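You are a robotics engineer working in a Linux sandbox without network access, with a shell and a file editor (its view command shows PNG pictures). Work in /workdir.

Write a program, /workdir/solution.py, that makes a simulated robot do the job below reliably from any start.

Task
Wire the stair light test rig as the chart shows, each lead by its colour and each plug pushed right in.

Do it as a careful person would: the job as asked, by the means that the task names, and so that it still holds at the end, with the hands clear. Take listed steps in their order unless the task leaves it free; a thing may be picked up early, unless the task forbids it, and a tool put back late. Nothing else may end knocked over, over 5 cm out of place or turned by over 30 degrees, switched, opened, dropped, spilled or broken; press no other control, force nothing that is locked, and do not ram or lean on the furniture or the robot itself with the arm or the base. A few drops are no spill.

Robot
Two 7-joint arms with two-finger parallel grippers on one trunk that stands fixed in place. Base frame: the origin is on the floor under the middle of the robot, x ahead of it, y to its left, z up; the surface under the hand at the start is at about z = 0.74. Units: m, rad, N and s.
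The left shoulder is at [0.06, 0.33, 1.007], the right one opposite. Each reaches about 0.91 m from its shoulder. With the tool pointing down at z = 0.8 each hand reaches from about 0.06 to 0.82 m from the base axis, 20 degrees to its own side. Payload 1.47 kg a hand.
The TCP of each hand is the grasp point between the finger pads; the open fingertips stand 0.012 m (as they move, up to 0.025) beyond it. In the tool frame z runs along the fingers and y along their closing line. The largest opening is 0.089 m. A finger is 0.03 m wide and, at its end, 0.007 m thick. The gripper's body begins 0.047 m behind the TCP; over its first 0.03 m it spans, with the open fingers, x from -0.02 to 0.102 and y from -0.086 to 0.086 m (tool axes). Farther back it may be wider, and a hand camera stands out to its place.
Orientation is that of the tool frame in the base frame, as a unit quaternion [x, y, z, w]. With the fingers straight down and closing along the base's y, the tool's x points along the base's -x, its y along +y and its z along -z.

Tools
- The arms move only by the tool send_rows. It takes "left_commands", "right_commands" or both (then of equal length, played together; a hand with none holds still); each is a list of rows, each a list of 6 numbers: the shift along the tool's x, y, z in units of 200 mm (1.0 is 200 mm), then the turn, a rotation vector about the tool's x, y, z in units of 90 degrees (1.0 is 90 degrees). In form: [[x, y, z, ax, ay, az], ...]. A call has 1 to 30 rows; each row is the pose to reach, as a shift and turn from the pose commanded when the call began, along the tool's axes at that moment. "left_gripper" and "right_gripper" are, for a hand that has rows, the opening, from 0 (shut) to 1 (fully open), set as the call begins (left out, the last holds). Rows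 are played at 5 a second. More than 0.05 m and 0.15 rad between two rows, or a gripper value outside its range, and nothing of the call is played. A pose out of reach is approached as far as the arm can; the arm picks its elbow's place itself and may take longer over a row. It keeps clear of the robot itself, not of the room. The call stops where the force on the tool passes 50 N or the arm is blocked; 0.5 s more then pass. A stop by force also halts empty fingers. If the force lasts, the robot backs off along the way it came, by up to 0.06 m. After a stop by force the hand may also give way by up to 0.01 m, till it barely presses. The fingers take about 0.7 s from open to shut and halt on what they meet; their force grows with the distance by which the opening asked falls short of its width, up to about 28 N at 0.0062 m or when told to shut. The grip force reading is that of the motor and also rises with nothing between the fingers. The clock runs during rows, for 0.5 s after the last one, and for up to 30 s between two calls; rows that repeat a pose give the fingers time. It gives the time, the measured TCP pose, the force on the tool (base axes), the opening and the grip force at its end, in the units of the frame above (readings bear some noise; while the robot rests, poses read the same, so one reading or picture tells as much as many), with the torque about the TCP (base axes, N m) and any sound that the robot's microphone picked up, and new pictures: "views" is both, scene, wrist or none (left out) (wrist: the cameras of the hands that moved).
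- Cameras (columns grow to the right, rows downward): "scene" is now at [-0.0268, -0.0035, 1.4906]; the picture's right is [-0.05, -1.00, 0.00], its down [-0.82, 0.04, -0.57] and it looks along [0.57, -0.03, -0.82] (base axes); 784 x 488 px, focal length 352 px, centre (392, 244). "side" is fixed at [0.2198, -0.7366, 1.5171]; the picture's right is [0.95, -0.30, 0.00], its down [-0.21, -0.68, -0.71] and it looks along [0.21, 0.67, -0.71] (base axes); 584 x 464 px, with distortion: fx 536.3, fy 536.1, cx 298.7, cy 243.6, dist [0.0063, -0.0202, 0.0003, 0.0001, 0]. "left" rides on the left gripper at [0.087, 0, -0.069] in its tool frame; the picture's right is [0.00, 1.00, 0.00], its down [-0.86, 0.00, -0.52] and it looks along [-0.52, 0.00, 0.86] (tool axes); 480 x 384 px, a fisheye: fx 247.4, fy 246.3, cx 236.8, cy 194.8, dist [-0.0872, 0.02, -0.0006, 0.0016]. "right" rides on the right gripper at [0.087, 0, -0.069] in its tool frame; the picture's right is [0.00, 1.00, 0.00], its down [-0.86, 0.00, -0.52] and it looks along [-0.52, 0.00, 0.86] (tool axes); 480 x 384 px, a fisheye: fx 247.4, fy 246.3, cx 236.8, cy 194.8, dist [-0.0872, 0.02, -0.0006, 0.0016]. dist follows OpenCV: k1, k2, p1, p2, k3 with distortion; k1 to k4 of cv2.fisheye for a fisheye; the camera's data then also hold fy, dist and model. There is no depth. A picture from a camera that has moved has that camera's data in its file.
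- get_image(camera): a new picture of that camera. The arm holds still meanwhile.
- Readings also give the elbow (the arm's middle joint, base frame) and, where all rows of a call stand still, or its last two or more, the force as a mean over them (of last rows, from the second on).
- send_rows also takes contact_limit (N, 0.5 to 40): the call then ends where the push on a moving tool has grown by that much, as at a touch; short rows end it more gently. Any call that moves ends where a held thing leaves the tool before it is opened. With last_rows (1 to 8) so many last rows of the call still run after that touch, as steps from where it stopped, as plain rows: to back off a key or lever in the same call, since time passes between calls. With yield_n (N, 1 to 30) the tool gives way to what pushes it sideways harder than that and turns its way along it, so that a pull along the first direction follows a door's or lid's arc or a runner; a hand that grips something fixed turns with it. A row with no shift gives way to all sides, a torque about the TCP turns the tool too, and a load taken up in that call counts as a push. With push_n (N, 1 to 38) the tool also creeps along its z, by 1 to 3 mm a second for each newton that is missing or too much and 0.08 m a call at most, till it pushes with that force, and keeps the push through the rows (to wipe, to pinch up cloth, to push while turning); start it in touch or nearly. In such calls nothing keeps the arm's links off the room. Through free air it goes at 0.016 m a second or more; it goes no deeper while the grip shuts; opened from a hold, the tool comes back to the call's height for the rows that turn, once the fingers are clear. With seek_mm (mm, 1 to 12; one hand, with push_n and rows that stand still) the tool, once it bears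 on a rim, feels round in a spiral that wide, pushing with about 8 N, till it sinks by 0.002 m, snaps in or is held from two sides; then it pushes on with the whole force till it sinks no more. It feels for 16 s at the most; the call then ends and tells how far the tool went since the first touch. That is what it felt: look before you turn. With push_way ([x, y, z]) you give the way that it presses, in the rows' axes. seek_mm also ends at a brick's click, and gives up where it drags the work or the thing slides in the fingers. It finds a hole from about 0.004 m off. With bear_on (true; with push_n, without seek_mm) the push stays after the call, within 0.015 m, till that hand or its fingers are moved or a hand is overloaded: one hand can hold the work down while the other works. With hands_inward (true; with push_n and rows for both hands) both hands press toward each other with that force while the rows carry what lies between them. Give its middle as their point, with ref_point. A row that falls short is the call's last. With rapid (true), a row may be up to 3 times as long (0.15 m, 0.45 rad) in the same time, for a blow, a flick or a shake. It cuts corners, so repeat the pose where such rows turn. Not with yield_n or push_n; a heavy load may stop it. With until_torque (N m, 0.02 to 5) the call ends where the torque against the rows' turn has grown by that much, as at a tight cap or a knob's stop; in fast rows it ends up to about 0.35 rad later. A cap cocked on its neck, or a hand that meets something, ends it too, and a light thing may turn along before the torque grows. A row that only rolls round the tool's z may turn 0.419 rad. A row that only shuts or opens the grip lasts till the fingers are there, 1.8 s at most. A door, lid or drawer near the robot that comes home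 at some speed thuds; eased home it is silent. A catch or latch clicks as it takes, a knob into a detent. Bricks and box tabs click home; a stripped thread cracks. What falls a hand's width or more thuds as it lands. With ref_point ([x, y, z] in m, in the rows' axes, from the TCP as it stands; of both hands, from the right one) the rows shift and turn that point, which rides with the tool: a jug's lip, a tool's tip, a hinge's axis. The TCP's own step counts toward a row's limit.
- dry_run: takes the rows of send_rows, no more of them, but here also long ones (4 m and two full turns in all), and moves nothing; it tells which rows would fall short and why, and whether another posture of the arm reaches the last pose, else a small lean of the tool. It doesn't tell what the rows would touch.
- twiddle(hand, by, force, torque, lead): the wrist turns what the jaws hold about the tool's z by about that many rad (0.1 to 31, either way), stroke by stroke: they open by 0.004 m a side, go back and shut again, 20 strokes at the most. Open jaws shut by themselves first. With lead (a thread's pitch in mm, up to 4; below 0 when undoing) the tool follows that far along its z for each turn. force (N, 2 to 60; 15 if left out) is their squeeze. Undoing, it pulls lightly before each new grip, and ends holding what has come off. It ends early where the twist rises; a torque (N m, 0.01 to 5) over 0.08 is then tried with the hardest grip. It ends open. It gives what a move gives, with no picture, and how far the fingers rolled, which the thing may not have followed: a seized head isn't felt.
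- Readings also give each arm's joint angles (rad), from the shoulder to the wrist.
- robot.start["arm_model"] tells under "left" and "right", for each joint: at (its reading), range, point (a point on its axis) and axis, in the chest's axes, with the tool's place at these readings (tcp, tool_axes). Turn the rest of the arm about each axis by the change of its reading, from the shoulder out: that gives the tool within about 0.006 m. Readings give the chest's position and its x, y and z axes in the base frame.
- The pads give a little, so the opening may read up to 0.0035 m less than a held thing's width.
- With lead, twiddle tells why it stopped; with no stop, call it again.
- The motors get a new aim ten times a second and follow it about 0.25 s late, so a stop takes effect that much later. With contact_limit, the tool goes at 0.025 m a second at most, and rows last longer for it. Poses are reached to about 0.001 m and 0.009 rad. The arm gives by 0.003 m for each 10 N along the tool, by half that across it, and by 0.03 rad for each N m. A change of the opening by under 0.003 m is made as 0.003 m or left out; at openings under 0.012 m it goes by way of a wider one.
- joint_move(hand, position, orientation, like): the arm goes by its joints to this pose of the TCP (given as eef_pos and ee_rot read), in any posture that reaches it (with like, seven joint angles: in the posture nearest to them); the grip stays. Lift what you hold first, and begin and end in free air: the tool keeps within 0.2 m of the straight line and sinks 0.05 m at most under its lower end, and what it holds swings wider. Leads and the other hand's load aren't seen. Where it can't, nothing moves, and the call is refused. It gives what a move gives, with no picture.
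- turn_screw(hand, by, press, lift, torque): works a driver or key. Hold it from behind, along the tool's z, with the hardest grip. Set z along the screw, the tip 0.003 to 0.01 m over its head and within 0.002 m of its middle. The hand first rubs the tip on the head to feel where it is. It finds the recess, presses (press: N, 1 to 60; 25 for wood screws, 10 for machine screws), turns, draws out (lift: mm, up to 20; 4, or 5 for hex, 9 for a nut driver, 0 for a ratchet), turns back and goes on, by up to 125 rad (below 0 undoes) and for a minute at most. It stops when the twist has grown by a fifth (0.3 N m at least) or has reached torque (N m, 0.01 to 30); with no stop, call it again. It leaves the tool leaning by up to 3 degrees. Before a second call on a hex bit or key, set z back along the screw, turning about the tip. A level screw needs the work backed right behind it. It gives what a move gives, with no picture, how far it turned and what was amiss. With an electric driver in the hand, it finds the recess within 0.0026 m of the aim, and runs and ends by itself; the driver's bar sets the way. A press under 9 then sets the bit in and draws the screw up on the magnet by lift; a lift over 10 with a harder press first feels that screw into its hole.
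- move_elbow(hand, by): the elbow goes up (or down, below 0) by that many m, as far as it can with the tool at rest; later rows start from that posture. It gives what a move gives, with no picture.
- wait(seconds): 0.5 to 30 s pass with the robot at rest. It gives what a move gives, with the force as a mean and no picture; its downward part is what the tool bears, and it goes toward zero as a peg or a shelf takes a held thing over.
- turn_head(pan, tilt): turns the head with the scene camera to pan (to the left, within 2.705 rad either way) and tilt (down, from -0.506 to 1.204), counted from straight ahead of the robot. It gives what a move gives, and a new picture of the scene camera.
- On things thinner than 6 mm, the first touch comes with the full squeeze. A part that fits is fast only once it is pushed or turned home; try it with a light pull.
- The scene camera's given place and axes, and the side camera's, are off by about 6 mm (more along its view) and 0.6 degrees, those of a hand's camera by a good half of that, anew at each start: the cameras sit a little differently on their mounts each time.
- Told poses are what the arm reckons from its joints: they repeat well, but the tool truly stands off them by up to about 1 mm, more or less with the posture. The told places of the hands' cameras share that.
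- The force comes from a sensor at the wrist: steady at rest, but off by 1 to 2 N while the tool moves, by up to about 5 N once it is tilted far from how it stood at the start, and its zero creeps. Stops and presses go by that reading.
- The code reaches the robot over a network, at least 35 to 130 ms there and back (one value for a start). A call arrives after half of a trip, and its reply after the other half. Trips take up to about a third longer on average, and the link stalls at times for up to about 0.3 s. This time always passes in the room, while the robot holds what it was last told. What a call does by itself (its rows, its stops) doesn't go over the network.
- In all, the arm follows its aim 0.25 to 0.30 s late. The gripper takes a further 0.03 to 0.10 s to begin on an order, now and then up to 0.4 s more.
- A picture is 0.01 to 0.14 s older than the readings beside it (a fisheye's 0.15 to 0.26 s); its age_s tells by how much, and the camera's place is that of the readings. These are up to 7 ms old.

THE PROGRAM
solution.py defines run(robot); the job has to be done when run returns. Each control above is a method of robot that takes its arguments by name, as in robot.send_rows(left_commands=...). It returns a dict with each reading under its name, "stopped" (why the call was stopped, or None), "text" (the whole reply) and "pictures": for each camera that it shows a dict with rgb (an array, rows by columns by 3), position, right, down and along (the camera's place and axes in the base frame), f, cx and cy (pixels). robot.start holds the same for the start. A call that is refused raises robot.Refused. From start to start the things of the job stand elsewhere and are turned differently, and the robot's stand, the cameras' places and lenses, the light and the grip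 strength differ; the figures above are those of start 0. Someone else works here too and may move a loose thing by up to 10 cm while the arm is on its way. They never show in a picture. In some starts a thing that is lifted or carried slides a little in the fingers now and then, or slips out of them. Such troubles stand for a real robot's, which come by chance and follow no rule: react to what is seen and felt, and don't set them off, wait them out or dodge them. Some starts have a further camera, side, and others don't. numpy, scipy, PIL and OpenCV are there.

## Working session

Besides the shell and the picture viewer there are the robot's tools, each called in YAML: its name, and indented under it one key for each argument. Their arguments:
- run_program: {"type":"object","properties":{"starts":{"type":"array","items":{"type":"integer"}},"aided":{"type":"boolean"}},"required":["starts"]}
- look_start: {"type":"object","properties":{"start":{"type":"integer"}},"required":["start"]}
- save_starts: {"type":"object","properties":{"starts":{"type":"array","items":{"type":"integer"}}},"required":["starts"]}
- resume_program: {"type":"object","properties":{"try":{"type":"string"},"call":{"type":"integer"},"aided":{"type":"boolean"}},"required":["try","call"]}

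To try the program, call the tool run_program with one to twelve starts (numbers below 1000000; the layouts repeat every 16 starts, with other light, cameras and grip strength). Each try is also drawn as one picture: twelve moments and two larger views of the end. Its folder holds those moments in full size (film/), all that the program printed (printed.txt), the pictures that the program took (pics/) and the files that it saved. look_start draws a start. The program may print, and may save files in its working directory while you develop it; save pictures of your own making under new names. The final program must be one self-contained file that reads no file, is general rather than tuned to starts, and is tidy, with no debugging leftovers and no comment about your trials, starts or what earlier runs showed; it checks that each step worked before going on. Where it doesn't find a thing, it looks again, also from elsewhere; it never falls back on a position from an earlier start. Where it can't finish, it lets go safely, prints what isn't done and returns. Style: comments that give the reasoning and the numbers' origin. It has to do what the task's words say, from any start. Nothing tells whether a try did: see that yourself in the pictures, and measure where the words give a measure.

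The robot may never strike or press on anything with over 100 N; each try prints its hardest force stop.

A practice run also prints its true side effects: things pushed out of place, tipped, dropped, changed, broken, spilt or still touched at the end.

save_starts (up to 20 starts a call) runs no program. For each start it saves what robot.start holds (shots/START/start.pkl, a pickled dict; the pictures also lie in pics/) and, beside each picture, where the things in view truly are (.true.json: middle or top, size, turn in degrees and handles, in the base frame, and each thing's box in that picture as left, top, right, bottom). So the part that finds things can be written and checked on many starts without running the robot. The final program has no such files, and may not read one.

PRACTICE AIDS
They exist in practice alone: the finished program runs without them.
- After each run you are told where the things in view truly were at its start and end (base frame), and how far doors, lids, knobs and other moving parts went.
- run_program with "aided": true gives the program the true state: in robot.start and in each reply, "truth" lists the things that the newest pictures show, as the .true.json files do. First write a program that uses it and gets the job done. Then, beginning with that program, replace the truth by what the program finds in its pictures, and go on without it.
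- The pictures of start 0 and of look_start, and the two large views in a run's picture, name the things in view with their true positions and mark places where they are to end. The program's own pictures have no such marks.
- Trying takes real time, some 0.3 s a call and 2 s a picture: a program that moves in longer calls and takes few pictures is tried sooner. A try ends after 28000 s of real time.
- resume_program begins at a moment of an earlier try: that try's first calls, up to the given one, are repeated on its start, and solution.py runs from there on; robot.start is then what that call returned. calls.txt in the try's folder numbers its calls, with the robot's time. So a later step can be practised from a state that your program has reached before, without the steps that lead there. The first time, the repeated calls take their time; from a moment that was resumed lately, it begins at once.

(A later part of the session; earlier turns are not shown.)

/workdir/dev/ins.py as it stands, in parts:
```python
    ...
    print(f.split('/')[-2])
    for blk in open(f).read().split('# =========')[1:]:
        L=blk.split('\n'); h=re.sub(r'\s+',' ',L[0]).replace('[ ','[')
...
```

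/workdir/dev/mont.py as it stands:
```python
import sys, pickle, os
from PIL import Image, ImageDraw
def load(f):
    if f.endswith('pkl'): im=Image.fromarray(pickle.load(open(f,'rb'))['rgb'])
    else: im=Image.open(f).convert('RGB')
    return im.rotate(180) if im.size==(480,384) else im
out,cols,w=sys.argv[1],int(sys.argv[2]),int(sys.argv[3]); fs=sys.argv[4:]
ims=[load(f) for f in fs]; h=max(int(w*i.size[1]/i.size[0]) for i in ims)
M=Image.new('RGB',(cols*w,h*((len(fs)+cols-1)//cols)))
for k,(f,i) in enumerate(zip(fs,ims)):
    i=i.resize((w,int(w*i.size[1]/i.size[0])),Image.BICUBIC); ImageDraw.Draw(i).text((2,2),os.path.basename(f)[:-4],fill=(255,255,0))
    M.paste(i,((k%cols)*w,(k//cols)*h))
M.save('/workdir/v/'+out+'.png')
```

run_program:
  starts: [145,163,165,166]
  aided: true

```text
start 145: the program ran to its end; ended at 1524 s after 932 calls; force stops 0; side effects: none; picture: runs/020_start145/film.png
truly, at the start (base frame, m): red lead middle [0.525, 0.03, 0.751]; red plug middle [0.643, 0.051, 0.755], turned 89.0 degrees; red plug middle [0.643, 0.007, 0.755], turned 89.0 degrees; yellow lead middle [0.528, 0.246, 0.751]; yellow plug middle [0.646, 0.267, 0.755], turned 89.0 degrees; yellow plug middle [0.645, 0.223, 0.755], turned 89.0 degrees; white lead middle [0.52, -0.294, 0.751]; white plug middle [0.639, -0.273, 0.755], turned 89.0 degrees; white plug middle [0.638, -0.317, 0.755], turned 89.0 degrees; blue lead middle [0.523, -0.078, 0.751]; blue plug middle [0.642, -0.057, 0.755], turned 89.0 degrees; blue plug middle [0.641, -0.101, 0.755], turned 89.0 degrees; green lead middle [0.519, -0.402, 0.751]; green plug middle [0.638, -0.381, 0.755], turned 89.0 degrees; green plug middle [0.637, -0.425, 0.755], turned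 89.0 degrees; orange lead middle [0.526, 0.138, 0.751]
truly, at the end (base frame, m): red lead middle [0.605, 0.12, 0.769]; red plug middle [0.706, 0.21, 0.79], turned 90.0 degrees; red plug middle [0.703, 0.08, 0.79], turned 89.0 degrees; yellow lead middle [0.614, 0.077, 0.776]; yellow plug middle [0.703, -0.026, 0.79], turned 89.0 degrees; yellow plug middle [0.705, 0.174, 0.79], turned 90.0 degrees; white lead middle [0.636, 0.027, 0.779]; white plug middle [0.701, -0.062, 0.79], turned 90.0 degrees; white plug middle [0.704, 0.138, 0.79], turned 90.0 degrees; blue lead middle [0.606, -0.077, 0.769]; blue plug middle [0.702, 0.044, 0.79], turned 90.0 degrees; blue plug middle [0.7, -0.204, 0.79], turned 89.0 degrees; green lead middle [0.61, -0.197, 0.774]; green plug middle [0.699, -0.298, 0.79], turned 89.0 degrees; green plug middle [0.701, -0.098, 0.79], turned 90.0 degrees; orange lead middle [0.641, -0.191, 0.782]
injected drop white [-72.8 209.   97.8]
Looking again: the white plug slipped out of the fingers.
Looking again: the orange plug did not stay in its socket.
Looking again: the fingers shut to 0 mm, not on the orange plug alone.
Looking again: the fingers shut to 0 mm, not on the orange plug alone.
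injected drop orange [ -91.  -231.1  100.2]
Looking again: the orange plug slipped out of the fingers.
Looking again: stopped in row 6 (left hand): the force on the tool changed by as much as was asked; the commanded pose now lies on the row's line, as far along as the tool got.
injected drop blue [ -70.2 -119.   100.5]
Looking again: the blue plug slipped out of the fingers.
14 of 14 plugs are right in.

start 163: the program ran to its end; ended at 1419 s after 869 calls; force stops 0; side effects: none; picture: runs/020_start163/film.png
truly, at the start (base frame, m): red lead middle [0.534, 0.133, 0.751]; red plug middle [0.652, 0.154, 0.755], turned 89.0 degrees; red plug middle [0.652, 0.11, 0.755], turned 89.0 degrees; yellow lead middle [0.536, 0.349, 0.751]; yellow plug middle [0.655, 0.37, 0.755], turned 89.0 degrees; yellow plug middle [0.654, 0.326, 0.755], turned 89.0 degrees; white lead middle [0.53, -0.191, 0.751]; white plug middle [0.649, -0.17, 0.755], turned 89.0 degrees; white plug middle [0.649, -0.214, 0.755], turned 89.0 degrees; blue lead middle [0.532, 0.025, 0.751]; blue plug middle [0.651, 0.046, 0.755], turned 89.0 degrees; blue plug middle [0.651, 0.002, 0.755], turned 89.0 degrees; green lead middle [0.529, -0.299, 0.751]; green plug middle [0.648, -0.278, 0.755], turned 89.0 degrees; green plug middle [0.648, -0.322, 0.755], turned 89.0 degrees; orange lead middle [0.535, 0.241, 0.751]
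truly, at the end (base frame, m): red lead middle [0.607, 0.235, 0.764]; red plug middle [0.713, 0.314, 0.79], turned 90.0 degrees; red plug middle [0.712, 0.184, 0.79], turned 89.0 degrees; yellow lead middle [0.625, 0.182, 0.774]; yellow plug middle [0.711, 0.078, 0.79], turned 89.0 degrees; yellow plug middle [0.714, 0.278, 0.79], turned 90.0 degrees; white lead middle [0.63, 0.177, 0.773]; white plug middle [0.711, 0.042, 0.79], turned 89.0 degrees; white plug middle [0.713, 0.242, 0.79], turned 89.0 degrees; blue lead middle [0.615, 0.026, 0.771]; blue plug middle [0.713, 0.148, 0.79], turned 90.0 degrees; blue plug middle [0.71, -0.1, 0.79], turned 89.0 degrees; green lead middle [0.611, -0.098, 0.788]; green plug middle [0.708, -0.194, 0.79], turned 89.0 degrees; green plug middle [0.71, 0.006, 0.79], turned 90.0 degrees; orange lead middle [0.618, -0.122, 0.776]
injected drop black [ -78.3 -114.9   99.7]
Looking again: the black plug slipped out of the fingers.
injected drop orange [-124.1   61.7  100.2]
Looking again: the orange plug slipped out of the fingers.
injected drop yellow [-72.  255.1  99.6]
Looking again: the yellow plug slipped out of the fingers.
14 of 14 plugs are right in.

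start 165: the program ran to its end; ended at 2063 s after 1204 calls; force stops 0; side effects: none; picture: runs/020_start165/film.png
truly, at the start (base frame, m): red lead middle [0.52, 0.032, 0.751]; red plug middle [0.639, 0.055, 0.755], turned 90.0 degrees; red plug middle [0.639, 0.011, 0.755], turned 90.0 degrees; yellow lead middle [0.52, 0.248, 0.751]; yellow plug middle [0.638, 0.271, 0.755], turned 90.0 degrees; yellow plug middle [0.638, 0.227, 0.755], turned 90.0 degrees; white lead middle [0.521, -0.292, 0.751]; white plug middle [0.64, -0.269, 0.755], turned 90.0 degrees; white plug middle [0.64, -0.313, 0.755], turned 90.0 degrees; blue lead middle [0.52, -0.076, 0.751]; blue plug middle [0.639, -0.053, 0.755], turned 90.0 degrees; blue plug middle [0.639, -0.097, 0.755], turned 90.0 degrees; green lead middle [0.522, -0.4, 0.751]; green plug middle [0.64, -0.377, 0.755], turned 90.0 degrees; green plug middle [0.64, -0.421, 0.755], turned 90.0 degrees; orange lead middle [0.52, 0.14, 0.751]
truly, at the end (base frame, m): red lead middle [0.586, 0.141, 0.769]; red plug middle [0.697, 0.215, 0.79], turned 90.0 degrees; red plug middle [0.699, 0.085, 0.79], turned 90.0 degrees; yellow lead middle [0.608, 0.083, 0.773]; yellow plug middle [0.698, -0.02, 0.79], turned 90.0 degrees; yellow plug middle [0.697, 0.179, 0.79], turned 91.0 degrees; white lead middle [0.655, 0.005, 0.788]; white plug middle [0.699, -0.057, 0.79], turned -90.0 degrees; white plug middle [0.697, 0.143, 0.79], turned 91.0 degrees; blue lead middle [0.603, -0.075, 0.772]; blue plug middle [0.698, 0.049, 0.79], turned 91.0 degrees; blue plug middle [0.7, -0.198, 0.79], turned 90.0 degrees; green lead middle [0.607, -0.195, 0.777]; green plug middle [0.701, -0.292, 0.79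], turned 90.0 degrees; green plug middle [0.7, -0.093, 0.79], turned 91.0 degrees; orange lead middle [0.641, -0.182, 0.781]
injected drop white [-77.3 -82.8 101.3]
Looking again: the white plug slipped out of the fingers.
Looking again: stopped in row 1 (right hand): the force on the tool changed by as much as was asked; the commanded pose now lies on the row's line, as far along as the tool got.
Looking again: the white plug swung out of the right hand's reach.
injected drop white [-73.6  37.8  98.6]
Looking again: the white plug slipped out of the fingers.
Looking again: the right hand's fingers came down on something.
Looking again: the black plug did not stay in its socket.
Looking again: the right hand's fingers came down on something.
Looking again: the right hand's fingers came down on something.
Looking again: stopped in row 2 (right hand): the held thing left the tool; the commanded pose is now the measured one.
Looking again: stopped in row 4 (left hand): the force on the tool changed by as much as was asked; the commanded pose now lies on the row's line, as far along as the tool got.
Looking again: the fingers shut to 8 mm, not on the blue plug alone.
Looking again: the green plug did not snap home.
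14 of 14 plugs are right in.

start 166: the program ran to its end; ended at 1607 s after 931 calls; force stops 0; side effects: none; picture: runs/020_start166/film.png
truly, at the start (base frame, m): red lead middle [0.526, -0.022, 0.751]; red plug middle [0.644, 0.0, 0.755], turned 90.0 degrees; red plug middle [0.644, -0.044, 0.755], turned 90.0 degrees; yellow lead middle [0.526, 0.194, 0.751]; yellow plug middle [0.644, 0.216, 0.755], turned 90.0 degrees; yellow plug middle [0.644, 0.172, 0.755], turned 90.0 degrees; white lead middle [0.525, -0.346, 0.751]; white plug middle [0.644, -0.324, 0.755], turned 90.0 degrees; white plug middle [0.644, -0.368, 0.755], turned 90.0 degrees; blue lead middle [0.525, -0.13, 0.751]; blue plug middle [0.644, -0.108, 0.755], turned 90.0 degrees; blue plug middle [0.644, -0.152, 0.755], turned 90.0 degrees; green lead middle [0.526, -0.454, 0.751]; green plug middle [0.644, -0.432, 0.755], turned 90.0 degrees; green plug middle [0.644, -0.476, 0.755], turned 90.0 degrees; orange lead middle [0.526, 0.086, 0.751]
truly, at the end (base frame, m): red lead middle [0.592, 0.086, 0.769]; red plug middle [0.703, 0.16, 0.79], turned 90.0 degrees; red plug middle [0.704, 0.03, 0.79], turned 90.0 degrees; yellow lead middle [0.613, 0.028, 0.773]; yellow plug middle [0.704, -0.075, 0.79], turned 90.0 degrees; yellow plug middle [0.703, 0.124, 0.79], turned 90.0 degrees; white lead middle [0.535, -0.164, 0.755]; white plug middle [0.681, -0.131, 0.759], turned 74.0 degrees; white plug middle [0.533, -0.322, 0.756], turned 14.0 degrees; blue lead middle [0.607, -0.128, 0.771]; blue plug middle [0.703, -0.006, 0.79], turned 90.0 degrees; blue plug middle [0.704, -0.253, 0.79], turned 90.0 degrees; green lead middle [0.613, -0.249, 0.774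]; green plug middle [0.703, -0.347, 0.79], turned 90.0 degrees; green plug middle [0.704, -0.148, 0.79], turned 91.0 degrees; orange lead middle [0.616, -0.283, 0.772]
injected drop white [-75.5 -37.9  99.6]
Looking again: the white plug slipped out of the fingers.
Looking again: the right hand can't bring the orange plug to its socket.
Looking again: the right hand's fingers came down on something.
Looking again: the right hand's fingers came down on something.
injected drop white [-113.6  -21.8   99.5]
Looking again: the white plug slipped out of the fingers.
Looking again: the white plug did not stay in its socket.
Looking again: the black plug did not stay in its socket.
injected drop white [-73.4  18.5  99.6]
Looking again: the white plug slipped out of the fingers.
Not done: a white plug is missing from socket 3 from the left.
Not done: a white plug is missing from socket 7 from the left.
12 of 14 plugs are right in.
```

```bash
cd /workdir; for r in 145 165 166; do echo == $r; grep -n "TROUBLE\|=========" runs/020_start$r/log.txt | grep -v press | sed -E 's/ +/ /g; s/# =========//' | cut -c1-90; done
```

```text
== 145
28:  white [ -74.6 -194.4 7. ] 18.0
97:  white [ -75.9 -239. 7. ] 218.0
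124:  DROP 0.99 [-72.8 209. 97.8] 0
135: # TROUBLE the white plug slipped out of the fingers
191:  white [-39.3 209.4 11. ] 218.0
281:  black [ -74.5 -131.7 5.5] -290.0
346:  black [-73.3 -87.4 4.9] -160.0
409:  orange [-74.4 192.3 8.1] -54.0
450:  orange [-75.1 236.9 7.6] -254.0
487: # TROUBLE the orange plug did not stay in its socket
540:  orange [ -34.8 -241.1 5.6] -254.0
572: # TROUBLE the fingers shut to 0 mm, not on the orange plug alone
624:  orange [ -41.3 -239.7 5.2] -254.0
644: # TROUBLE the fingers shut to 0 mm, not on the orange plug alone
696:  orange [ -53.7 -240.2 5.4] -254.0
745:  DROP 0.5 [ -91. -231.1 100.2] 0
755: # TROUBLE the orange plug slipped out of the fingers
807:  orange [ -76.2 -207. 6.7] -254.0
870:  red [-74.8 134.2 6.5] 290.0
896: # TROUBLE stopped in row 6 (left hand): the force on the tool changed by as much as w
947:  red [-67.3 125.9 7. ] 290.0
1014:  red [-76. 85.3 7. ] 160.0
1054:  yellow [-73.8 304.9 7.7] 254.0
1119:  yellow [-78.2 345.9 7.8] 54.0
1161:  blue [-77. -22.1 6.7] -124.0
1187:  DROP 0.85 [ -70.2 -119. 100.5] 0
1197: # TROUBLE the blue plug slipped out of the fingers
1244:  blue [ -47.5 -118.7 7.2] -124.0
1314:  blue [-73. 23.8 7.3] 124.0
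1385:  green [ -76.3 -304.2 4.7] -218.0
1458:  green [ -75.8 -346.4 4. ] -18.0
== 165
28:  white [ -74.4 -195.4 7. ] 18.0
52:  DROP 0.53 [-77.3 -82.8 101.3] 0
62: # TROUBLE the white plug slipped out of the fingers
119:  orange [-75.2 194.4 7.2] -54.0
184:  orange [-75.2 238.3 7.1] -254.0
253:  red [-75.7 130.7 7.3] 290.0
319:  red [-75.7 85.4 7.1] 160.0
387:  yellow [-75.7 301.7 7. ] 254.0
427:  yellow [-74.7 345.5 6. ] 54.0
468:  white [-33.1 -74.5 11. ] 18.0
487: # TROUBLE stopped in row 1 (right hand): the force on the tool changed by as much as 
538:  white [-46. -89.7 10.7] 18.0
592: # TROUBLE the white plug swung out of the right hand's reach
644:  white [-130.1 -132.9 7. ] 18.0
745:  white [ -83.6 -261.1 6.7] 218.0
772:  DROP 0.55 [-73.6 37.8 98.6] 0
783: # TROUBLE the white plug slipped out of the fingers
833:  white [-74.5 54.7 10.8] 218.0
923:  black [ -74.7 -131.2 6.8] -290.0
943: # TROUBLE the right hand's fingers came down on something
992:  black [ -76.4 -130.2 7.3] -290.0
1054: # TROUBLE the black plug did not stay in its socket
1103:  black [ -33.1 -291. 4.7] -290.0
1130: # TROUBLE the right hand's fingers came down on something
1179:  black [ -34.9 -290. 6.3] -290.0
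1198: # TROUBLE the right hand's fingers came down on something
1247:  black [ -34.7 -289.9 6.5] -290.0
1298: # TROUBLE stopped in row 2 (right hand): the held thing left the tool; the commanded
1347:  blue [-87.9 15.7 7.7] 124.0
1372: # TROUBLE stopped in row 4 (left hand): the force on the tool changed by as much as 
1422:  blue [-72.9 -25.7 7. ] -124.0
1446: # TROUBLE the fingers shut to 8 mm, not on the blue plug alone
1495:  blue [-57.1 -26.4 7.7] -124.0
1587:  blue [-86.1 44.9 8.2] 124.0
1653:  black [ -78.7 -288.2 0.8] -290.0
1723:  black [-102.8 -157.3 6.3] -160.0
1789:  green [ -78.1 -311. 6.3] -218.0
1857: # TROUBLE the green plug did not snap home
1929:  green [ -72.7 -351.6 3.7] -18.0
== 166
28:  white [ -75.1 -193.5 7. ] 18.0
52:  DROP 0.74 [-75.5 -37.9 99.6] 0
62: # TROUBLE the white plug slipped out of the fingers
119:  orange [-75. 194.3 6.7] -54.0
184:  orange [-75.3 237. 6.8] -254.0
211: # TROUBLE the right hand can't bring the orange plug to its socket
268:  orange [-69.3 222.2 8.1] -254.0
337:  red [-75.4 128.7 7.3] 290.0
401:  red [-77.7 86.3 7.3] 160.0
443:  yellow [-75.3 302.7 6. ] 254.0
511:  yellow [-73.8 347.3 4.7] 54.0
583:  white [-50.9 -49.3 8.4] 18.0
611: # TROUBLE the right hand's fingers came down on something
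662:  white [-49.2 -48.8 8.4] 18.0
680: # TROUBLE the right hand's fingers came down on something
731:  white [-49.2 -49. 9.4] 18.0
780:  DROP 0.39 [-113.6 -21.8 99.5] 0
790: # TROUBLE the white plug slipped out of the fingers
841:  white [-106. -43.7 11.6] 18.0
904: # TROUBLE the white plug did not stay in its socket
955:  black [ -90.3 -117. 5.7] -160.0
995:  black [-176.4 56.2 3. ] -290.0
1033: # TROUBLE the black plug did not stay in its socket
1083:  black [ -54.7 -248.8 10.1] -290.0
1179:  white [-64.6 29.9 10.3] 18.0
1232:  DROP 0.97 [-73.4 18.5 99.6] 0
1242: # TROUBLE the white plug slipped out of the fingers
1291:  blue [-69.6 13.1 7.9] 124.0
1357:  blue [-56.2 -20.7 8. ] -124.0
1427:  green [ -70.3 -305.4 -0.9] -218.0
1492:  green [ -71.3 -346.9 6.2] -18.0
```

```bash
cd /workdir; dev/L 020_start145 450 488 230; echo; dev/L 020_start166 184 212 230; sed -n 184,212p runs/020_start166/log.txt | grep "dry" | cut -c1-220
```

```text
 # ========= orange [-75.1 236.9 7.6] -254.0
c267 t=480.1 sight_plug<fetch R n=7 at=[-84.9 177.3 114.6] r=[0.001 -0.001 -0.008] F=[-1.0 -0.1 0.0] w=0.0 q=[0.2 1. 0.8 1.2 -1. 1.1 -2. ] 
 # rig_shift 15 15 9 [ 0. 0.3 -1. -1.4] 0.19
 # found [(0.73 ([-69.1 237.4 7.  969.7 -0. ]))] []
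c269 t=482.4 sight_plug<fetch R n=6 at=[-78.3 231. 115.4] r=[0.003 0. 0.603] F=[-1.3 -0.2 -0.1] w=0.0 q=[0.3 1.1 0.9 0.9 -1. 1.1 -2.7] 
 # rig_shift 5 5 3 [-0.9 0.8 -1. -7.4] 0.07
 # found [(0.75 ([-69.8 236.9 7.  999.3 0. ]))] []
 # way in [-8. 12. 0.]
 # landing [26.4 18. 0. ]
c271 t=484.7 fetch<wire R n=1 at=[-85.1 241.9 92.5] r=[-0.004 0.001 0.597] F=[-0.9 -0.9 0.5] w=0.0 q=[0.3 1.2 0.9 0.9 -1. 1.1 -2.7] 
c272 t=489.5 fetch<wire R n=17 at=[-54. 249.3 44.3] r=[0. 0.001 0.6 ] F=[-0.7 -0.5 0.7] w=0.0 q=[0.6 1.5 0.9 0.4 -0.9 1.2 -2.9] {cl6} 
c273 t=490.9 set_opening<fetch R n=2 at=[-54. 249.3 44.3] r=[0. 0.001 0.6 ] F=[-0.9 -0.4 0.5] w=28.0 q=[0.6 1.5 0.9 0.4 -0.9 1.2 -2.9] 
 # low 0.76 [-3.2 -1.3 0. 39.5 0. ]
c275 t=494.9 reached<lower R n=16 at=[-78.7 230.8 30.2] r=[0. -0.002 0.6 ] F=[-0.8 0.8 0.5] w=27.7 q=[0.4 1.2 0.6 1. -0.8 0.9 -2.7] {cl6} 
c276 t=496.3 set_opening<fetch R n=2 at=[-78.8 231.8 32.5] r=[0.002 -0.004 0.6 ] F=[-2.4 0.6 3.6] w=14.0 q=[0.4 1.2 0.6 1. -0.8 0.9 -2.7] 
c278 t=498.1 fetch<wire R n=2 at=[-86.3 241.7 43.5] r=[-0.002 -0.002 0.6 ] F=[-0.5 -0.6 0.2] w=14.0 q=[0.4 1.2 0.6 1. -0.8 0.9 -2.7] {cl6} 
c279 t=522.8 insert<_chaotic R n=16 at=[-57.2 -253.6 65.7] r=[-0.005 0.003 -0.002] F=[-0.9 0.2 0.0] w=14.0 q=[-0.6 0.5 0.6 2. -0.6 0.5 -2.7] {cl6} 
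 # rig_shift 4 4 4 [-0.9 -1.4 0.6 3.1] 0.13
 # front [] [ -43.2 -252.3 42.7]
c281 t=524.3 insert<_chaotic R n=4 at=[-46.5 -253.8 65.8] r=[0.005 0.003 -0.004] F=[-1.0 0.5 -0.2] w=14.0 q=[-0.6 0.6 0.6 1.9 -0.6 0.5 -2.7] {cl6} 
c282 t=526.9 insert<_chaotic R n=14 at=[-37.9 -253.8 65.1] r=[-0.004 0.003 0.003] F=[-1.8 0.2 0.0] w=14.0 q=[-0.6 0.6 0.6 1.9 -0.6 0.6 -2.7] {cl6} stopped in row 10 (right hand): the force on the tool changed by as much as was ask
c283 t=527.6 push<insert R n=1 at=[-37.9 -254.2 65.3] r=[0.007 -0.001 -0.003] F=[-5.8 1.4 1.1] w=14.0 q=[-0.6 0.6 0.6 1.9 -0.6 0.5 -2.7] 
c284 t=528.5 push<insert R n=1 at=[-37.8 -254. 65.5] r=[-0.003 0.005 -0.001] F=[-9.5 0.8 1.2] w=14.0 q=[-0.6 0.6 0.6 1.9 -0.6 0.6 -2.7] 
c285 t=529.3 push<insert R n=1 at=[-37.9 -253.9 65.2] r=[-0.003 -0.003 -0.001] F=[-3.4 0.9 0.8] w=14.0 q=[-0.6 0.6 0.6 1.9 -0.6 0.6 -2.7] 
c286 t=530.5 set_opening<let_go R n=2 at=[-36.8 -253.7 65.1] r=[-0.003 -0.001 -0.001] F=[-1.5 -0.3 0.5] w=23.5 q=[-0.6 0.6 0.6 1.9 -0.6 0.6 -2.7] 
c287 t=533.9 let_go<insert R n=3 at=[-42.2 -254. 135.7] r=[-0.003 -0.003 -0.001] F=[-0.6 -0.1 0.3] w=23.5 q=[-0.6 0.5 0.7 1.9 -0.5 0.7 -2.8] {cl3.5} 
 # rig_shift 9 9 5 [ 1. -0.1 -0.9 7.7] 0.12
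 # socket orange 0.16 1.9
 # TROUBLE the orange plug did not stay in its socket

 # ========= orange [-75.3 237. 6.8] -254.0
c94 t=188.7 sight_plug<fetch R n=7 at=[-86.6 177.4 114.1] r=[0.001 -0.005 -0.008] F=[-1.3 0.3 0.9] w=0.0 q=[0. 0.9 0.9 1.4 -1. 1.1 -2. ] 
 # rig_shift 18 18 9 [ 0.7 -0.4 -0.3 0.4] 0.09
 # found [(0.79 ([ -72.2 231.7 7.  1038.7 -0. ]))] []
c96 t=191.1 sight_plug<fetch R n=6 at=[-81.4 226.1 115.1] r=[-0.001 0.004 0.598] F=[-1.4 0.5 0.8] w=0.0 q=[0. 1.1 1. 1.3 -1. 1.1 -2.6] 
 # rig_shift 7 7 3 [ 0.6 0.4 -0. -1.5] 0.07
 # found [(0.82 ([ -72.6 231.3 7.  1042.3 0. ]))] []
 # way in [0. 0. 0.]
 # landing [0. 0. 0.]
c98 t=193.7 fetch<wire R n=4 at=[-77.7 220.9 91.2] r=[-0.001 -0.008 1.042] F=[-1.9 0.2 -0.1] w=0.0 q=[-0.1 1.5 1.6 1.2 -1.6 1.4 -3.1] 
c99 t=196.6 fetch<wire R n=11 at=[-78.2 222.5 45.4] r=[0.005 0.005 1.041] F=[-1.2 0.1 0.4] w=0.0 q=[-0.1 1.6 1.6 1.2 -1.6 1.3 -3.1] {cl6} 
c100 t=198.2 set_opening<fetch R n=2 at=[-78.3 222.5 45.6] r=[0.005 0.005 1.041] F=[-1.3 0.1 0.5] w=28.0 q=[-0.1 1.6 1.6 1.2 -1.6 1.3 -3.1] 
 # low 0.88 [ 1. 1.1 -0. 11.5 0. ]
c102 t=200.6 reached<lower R n=7 at=[-78.5 221.2 30.2] r=[-0.001 -0.003 1.04 ] F=[-1.3 0.0 0.3] w=28.0 q=[-0.1 1.6 1.6 1.2 -1.6 1.3 -3.1] {cl6} 
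c103 t=202.1 set_opening<fetch R n=2 at=[-78.5 221.3 30.3] r=[-0.007 0.005 1.042] F=[-1.5 0.2 0.1] w=14.1 q=[-0.1 1.6 1.5 1.2 -1.6 1.3 -3.1] 
c105 t=203.8 fetch<wire R n=2 at=[-78. 222. 46.2] r=[-0.001 -0.003 1.042] F=[-1.6 0.0 0.1] w=14.1 q=[-0.1 1.6 1.6 1.2 -1.6 1.3 -3.1] {cl6} 
 # dry right right hand would fall short: row 1 (row 1: joint 7 at its end; short by 0.015 m and 0.0 rad; another posture of the arm reaches the last pose)
 # dry right right hand would fall short: row 1 (row 1: joint 7 at its end; short by 0.015 m and 0.0 rad; another posture of the arm reaches the last pose)
 # dry right right hand would fall short: row 1 (row 1: joint 7 at its end; short by 0.015 m and 0.0 rad; another posture of the arm reaches the last pose)
 # dry right right hand would fall short: row 1 (row 1: joint 7 at its end; short by 0.015 m and 0.0 rad; another posture of the arm reaches the last pose)
c106 t=206.7 wire<wire_all R n=6 at=[-78.2 221.3 84.3] r=[0.003 -0.004 1.043] F=[-1.4 0.2 -0.2] w=14.1 q=[-0.1 1.5 1.6 1.2 -1.6 1.4 -3.1] {cl(7.603121954188139)} right hand out of reach approached as far as the arm can: row 3 (row
 # TROUBLE the right hand can't bring the orange plug to its socket
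  # dry right every row is in reach
  # dry right every row is in reach
  # dry right right hand would fall short: row 1 (row 1: joint 7 at its end (1 is at the shoulder); short by 0.015 m and 0.0 rad; another posture of the arm reaches the last pose)
  # dry right right hand would fall short: row 1 (row 1: joint 7 at its end (1 is at the shoulder); short by 0.015 m and 0.0 rad; another posture of the arm reaches the last pose)
  # dry right right hand would fall short: row 1 (row 1: joint 7 at its end (1 is at the shoulder); short by 0.015 m and 0.0 rad; another posture of the arm reaches the last pose)
  # dry right right hand would fall short: row 1 (row 1: joint 7 at its end (1 is at the shoulder); short by 0.015 m and 0.0 rad; another posture of the arm reaches the last pose)
```

```bash
cd /workdir; dev/L 020_start165 1028 1054 170 | grep -v rig_shift; echo; dev/L 020_start166 880 904 170| grep -v rig_shift; echo; dev/L 020_start166 1000 1033 170| grep -v rig_shift; f="$(dev/K 020_start145 465 488 | tail -5 | head -4) $(dev/K 020_start165 1028 1054| tail -4) $(dev/K 020_start166 880 904| tail -4) $(dev/K 020_start166 1000 1033| tail -4)"; python3 dev/mont.py a 4 400 $f
```

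```text
c560 t=1086.3 fetch<wire R n=1 at=[-143. -111.6 90.4] r=[-0.005 0.004 -0.472] F=[0.3 0.6 -0.2] w=0.0 q=[-0.9 1. 1.5 2.1 -1.4 1.3 -1.5] 
c561 t=1089.0 fetch<wire R n=10 at=[-141.7 -112.4 46. ] r=[0.003 -0.004 -0.475] F=[0.3 0.4 -0.3] w=0.0 q=[-0.8 1.1 1.4 2.1 -1.5 1.2 -1.4] {cl6} 
c562 t=1090.2 set_opening<fetch R n=2 at=[-141.8 -112.5 45.9] r=[0.003 -0.004 -0.475] F=[-0.1 0.2 -0.4] w=28.0 q=[-0.8 1.1 1.4 2.1 -1.5 1.2 -1.4] 
 # low 0.47 [ 0.3 0.3 -0. 8.5 0. ]
c564 t=1092.5 reached<lower R n=7 at=[-142.3 -112. 31.9] r=[0.003 -0.004 -0.473] F=[-0.6 0.4 2.6] w=28.0 q=[-0.8 1.1 1.4 2.1 -1.5 1.2 -1.4] {cl6} 
c565 t=1093.4 lower<fetch R n=1 at=[-142.5 -111.7 36. ] r=[0.003 -0.004 -0.475] F=[0.1 0.4 -0.8] w=28.0 q=[-0.8 1.1 1.4 2.1 -1.5 1.2 -1.4] 
c566 t=1094.3 reached<lower R n=1 at=[-142.6 -113. 34.4] r=[-0.005 0.004 -0.474] F=[0.2 -0.1 -0.6] w=28.0 q=[-0.8 1.1 1.4 2.1 -1.5 1.2 -1.4] {cl6} 
c567 t=1095.7 set_opening<fetch R n=2 at=[-142.7 -112.8 34.5] r=[-0.007 0.004 -0.474] F=[0.2 0.4 -0.5] w=14.0 q=[-0.8 1.1 1.4 2.1 -1.5 1.2 -1.4] 
c569 t=1097.2 fetch<wire R n=2 at=[-142.7 -112.1 46.4] r=[0.003 -0.002 -0.473] F=[0.0 0.3 -0.9] w=14.0 q=[-0.8 1.1 1.4 2.1 -1.5 1.2 -1.4] {cl6} 
c570 t=1109.5 insert<_chaotic R n=9 at=[-54.6 -289.7 68.2] r=[0.003 -0.001 -0.003] F=[-0.1 0.3 -0.3] w=14.0 q=[-1.1 1.3 1.4 1.9 -1.5 1.2 -2.4] {cl6} 
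 # front [] [ -39.3 -288.4 45.2]
c572 t=1111.0 insert<_chaotic R n=3 at=[-47.5 -290.1 69.5] r=[0.003 -0.001 -0.001] F=[-0.1 0.2 -0.5] w=14.0 q=[-1.1 1.3 1.4 1.8 -1.5 1.2 -2.4] {cl6} 
c573 t=1113.5 insert<_chaotic R n=14 at=[-37.8 -290. 69.5] r=[-0.008 0.001 -0. ] F=[-0.2 0.3 -0.5] w=14.0 q=[-1.1 1.3 1.4 1.8 -1.5 1.2 -2.4] {cl6} stopped in row 9 (right
c574 t=1114.3 push<insert R n=1 at=[-37.7 -290.1 69.6] r=[0.002 0.003 -0.001] F=[-6.1 -0.1 1.5] w=14.0 q=[-1.1 1.3 1.4 1.8 -1.5 1.2 -2.5] 
c575 t=1115.2 push<insert R n=1 at=[-37.6 -290.2 69.8] r=[0. 0.009 0.001] F=[-10.9 -0.3 1.7] w=14.0 q=[-1.1 1.3 1.4 1.8 -1.4 1.2 -2.5] 
c576 t=1116.0 push<insert R n=1 at=[-37.8 -290.1 69.5] r=[0.002 0.001 -0.001] F=[-0.9 0.3 -0.7] w=14.0 q=[-1.1 1.3 1.4 1.8 -1.5 1.2 -2.4] 
c577 t=1117.2 set_opening<let_go R n=2 at=[-37.8 -290.1 69.5] r=[0.001 0.001 0.009] F=[0.0 0.4 -0.5] w=24.0 q=[-1.1 1.3 1.4 1.8 -1.5 1.2 -2.5] 
c578 t=1120.5 let_go<insert R n=3 at=[-43. -290.1 135. ] r=[0.001 -0.001 0.009] F=[-0.2 0.4 -0.4] w=24.0 q=[-1.1 1.2 1.5 1.8 -1.3 1.2 -2.5] {cl3.5} 
 # socket black 0.7 31.6
 # TROUBLE the black plug did not stay in its socket

c460 t=880.9 fetch<wire R n=14 at=[-140.2 49.9 45.2] r=[-0.005 -0.002 -0.736] F=[-0.2 -0.2 0.3] w=0.0 q=[-0.1 0.7 0.7 1.8 -0.9 0.9 -1.3] {cl6} 
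c461 t=882.4 set_opening<fetch R n=2 at=[-140.4 50.2 45.3] r=[-0.001 0. -0.735] F=[-0.3 0.0 0.0] w=28.0 q=[-0.1 0.7 0.7 1.8 -0.9 0.9 -1.3] 
 # low 0.69 [-4.5 0.7 -0. 7.3 0. ]
c463 t=886.0 reached<lower R n=12 at=[-128.6 39.6 29.9] r=[-0.001 0. -0.735] F=[-0.2 0.0 0.2] w=28.0 q=[-0.1 0.7 0.7 1.8 -0.9 0.9 -1.3] {cl6} 
c464 t=887.5 set_opening<fetch R n=2 at=[-128.7 39.8 30. ] r=[-0.001 0. -0.735] F=[-0.2 0.1 0.1] w=14.7 q=[-0.1 0.7 0.7 1.8 -0.9 0.9 -1.3] 
c466 t=889.2 fetch<wire R n=2 at=[-128.3 40.7 45.4] r=[-0.001 0. -0.735] F=[-0.3 -0.1 -0.2] w=14.7 q=[-0.1 0.7 0.7 1.8 -0.9 0.9 -1.3] {cl6} 
c467 t=896.5 insert<_chaotic R n=10 at=[-55.2 17.9 64.6] r=[0.007 0.001 0.002] F=[-0.6 0.8 0.3] w=14.7 q=[-0.3 0.8 0.8 1.7 -0.9 0.8 -2.2] {cl6} 
 # front [([-51.1 17.2 44.5]) ([-184.3 -116.6 8.5])] [-41.8 18.2 41.6]
c469 t=898.1 insert<_chaotic R n=3 at=[-46.4 17.6 64.7] r=[-0.003 0.003 0.004] F=[-0.9 0.2 0.4] w=14.7 q=[-0.3 0.8 0.8 1.7 -0.9 0.8 -2.2] {cl6} 
c470 t=901.3 insert<_chaotic R n=13 at=[-32.6 18.6 64.1] r=[-0.007 -0.001 -0.007] F=[-1.0 0.5 0.4] w=14.7 q=[-0.2 0.8 0.8 1.6 -0.9 0.8 -2.2] {cl6} stopped in row 13 (righ
c471 t=902.2 push<insert R n=1 at=[-32.5 18.5 64.4] r=[-0. 0.005 0. ] F=[-5.9 -1.4 1.3] w=14.7 q=[-0.2 0.8 0.8 1.6 -0.9 0.8 -2.3] 
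c472 t=903.0 push<insert R n=1 at=[-32.4 18.4 64.5] r=[0.004 0.007 -0.001] F=[-9.7 -2.1 1.4] w=14.7 q=[-0.2 0.8 0.8 1.6 -0.9 0.8 -2.3] 
c473 t=904.0 push<insert R n=1 at=[-32.4 18.2 64.5] r=[0.003 0.005 0.007] F=[-12.9 -2.7 1.3] w=14.7 q=[-0.2 0.8 0.8 1.6 -0.9 0.8 -2.3] 
c474 t=904.8 push<insert R n=1 at=[-32.8 18.2 64. ] r=[0.003 -0.011 0.009] F=[-4.3 0.3 -1.6] w=14.7 q=[-0.3 0.8 0.8 1.6 -0.9 0.8 -2.2] 
c475 t=906.1 set_opening<let_go R n=2 at=[-31.2 17.7 65.4] r=[0.003 -0.015 0.007] F=[-0.4 0.2 0.5] w=23.7 q=[-0.2 0.8 0.8 1.6 -0.9 0.8 -2.2] 
c476 t=909.6 let_go<insert R n=3 at=[-36.6 17.5 134.7] r=[0.003 -0.015 0.007] F=[-0.6 0.2 0.5] w=23.7 q=[-0.3 0.7 0.9 1.6 -0.8 0.9 -2.3] {cl3.5} 
 # socket white 0.2 6.9
 # TROUBLE the white plug did not stay in its socket

c519 t=988.8 sight_plug<fetch R n=4 at=[-193.7 43.7 115.2] r=[0. 0.002 0.321] F=[-0.7 -0.1 0.0] w=0.0 q=[-0.6 0.4 1.2 2.2 -0.8 0.6 -2.4] 
 # found [(0.72 ([-184.2 47.9 7.  329.4 -0. ]))] []
 # way in [0. 0. 0.]
 # landing [30.3 10.4 0. ]
c521 t=990.9 fetch<wire R n=1 at=[-195. 44.5 90.7] r=[-0.001 0.002 0.33 ] F=[-0.9 -0.1 0.0] w=0.0 q=[-0.6 0.5 1.1 2.2 -0.8 0.6 -2.4] 
c522 t=994.8 fetch<wire R n=16 at=[-164.3 55.6 45.9] r=[-0.001 0.002 0.33 ] F=[-1.0 0.1 0.2] w=0.0 q=[-0.4 0.6 0.9 2.1 -1. 0.6 -2.3] {cl6} 
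c523 t=996.0 set_opening<fetch R n=2 at=[-164.2 55.1 45.9] r=[0.009 -0. 0.331] F=[-1.1 -0.3 0.1] w=28.0 q=[-0.4 0.6 0.9 2.1 -1. 0.6 -2.3] 
 # low 0.76 [ 1.7 -0.3 0. -5.1 0. ]
c525 t=1000.5 reached<lower R n=17 at=[-193.9 44.3 30.7] r=[-0.001 -0. 0.329] F=[-0.2 0.2 1.9] w=28.0 q=[-0.4 0.6 0.9 2.2 -1. 0.5 -2.2] {cl6} 
c526 t=1001.7 set_opening<fetch R n=2 at=[-195.2 44.7 31.2] r=[-0.007 0.004 0.329] F=[-2.3 2.2 2.5] w=14.1 q=[-0.4 0.6 0.9 2.2 -1. 0.5 -2.2] 
c528 t=1003.4 fetch<wire R n=2 at=[-194.2 43.8 44.8] r=[0.003 -0.006 0.33 ] F=[-0.8 0.2 0.0] w=14.1 q=[-0.4 0.5 0.9 2.2 -1. 0.5 -2.3] {cl6} 
c529 t=1022.5 insert<_chaotic R n=12 at=[-54.7 -289.6 65.7] r=[0. 0.001 -0.003] F=[-0.6 0.2 -0.1] w=14.1 q=[-0.9 0.7 0.9 1.9 -0.8 0.6 -2.8] {cl6} 
 # front [] [ -40.4 -289.2 42.7]
c531 t=1024.3 insert<_chaotic R n=3 at=[-47.3 -291. 65.2] r=[-0.001 0.001 0.005] F=[-0.9 0.6 0.4] w=14.1 q=[-0.9 0.7 0.8 1.8 -0.8 0.7 -2.8] {cl6} 
c532 t=1027.8 insert<_chaotic R n=14 at=[-26.5 -289.7 65.6] r=[0. 0.001 -0.003] F=[-0.9 0.0 -0.3] w=14.1 q=[-0.8 0.8 0.8 1.7 -0.8 0.7 -2.8] {cl6} 
c533 t=1028.6 push<insert R n=1 at=[-26.1 -289.9 65. ] r=[-0.001 -0.003 0.007] F=[-3.3 0.8 -1.9] w=14.1 q=[-0.9 0.8 0.8 1.7 -0.8 0.7 -2.8] 
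c534 t=1029.5 push<insert R n=1 at=[-24.8 -289.1 64.3] r=[0. 0.007 -0.001] F=[-3.9 0.6 -3.1] w=14.1 q=[-0.8 0.8 0.8 1.7 -0.8 0.7 -2.8] 
c535 t=1030.4 push<insert R n=1 at=[-22.1 -289.3 63.7] r=[-0.004 -0.003 -0.002] F=[-3.8 0.3 -4.5] w=14.1 q=[-0.8 0.8 0.8 1.7 -0.8 0.7 -2.8] 
c536 t=1031.3 push<insert R n=1 at=[-22.1 -289.3 63.7] r=[-0.004 -0.007 -0.002] F=[-1.0 0.6 -5.4] w=14.1 q=[-0.8 0.8 0.8 1.7 -0.8 0.7 -2.8] 
c537 t=1033.8 set_opening<let_go R n=2 at=[-22. -289.2 63.8] r=[-0.002 -0.005 -0.002] F=[-0.7 0.3 0.3] w=24.0 q=[-0.8 0.8 0.8 1.7 -0.8 0.7 -2.8] 
c538 t=1037.4 let_go<insert R n=3 at=[-27.8 -289.1 136.5] r=[-0.004 -0.005 -0.002] F=[-0.4 0.2 0.0] w=24.0 q=[-0.9 0.7 0.9 1.7 -0.7 0.8 -2.9] {cl3.5} 
 # socket black 0.14 -5.1
 # TROUBLE the black plug did not stay in its socket
```

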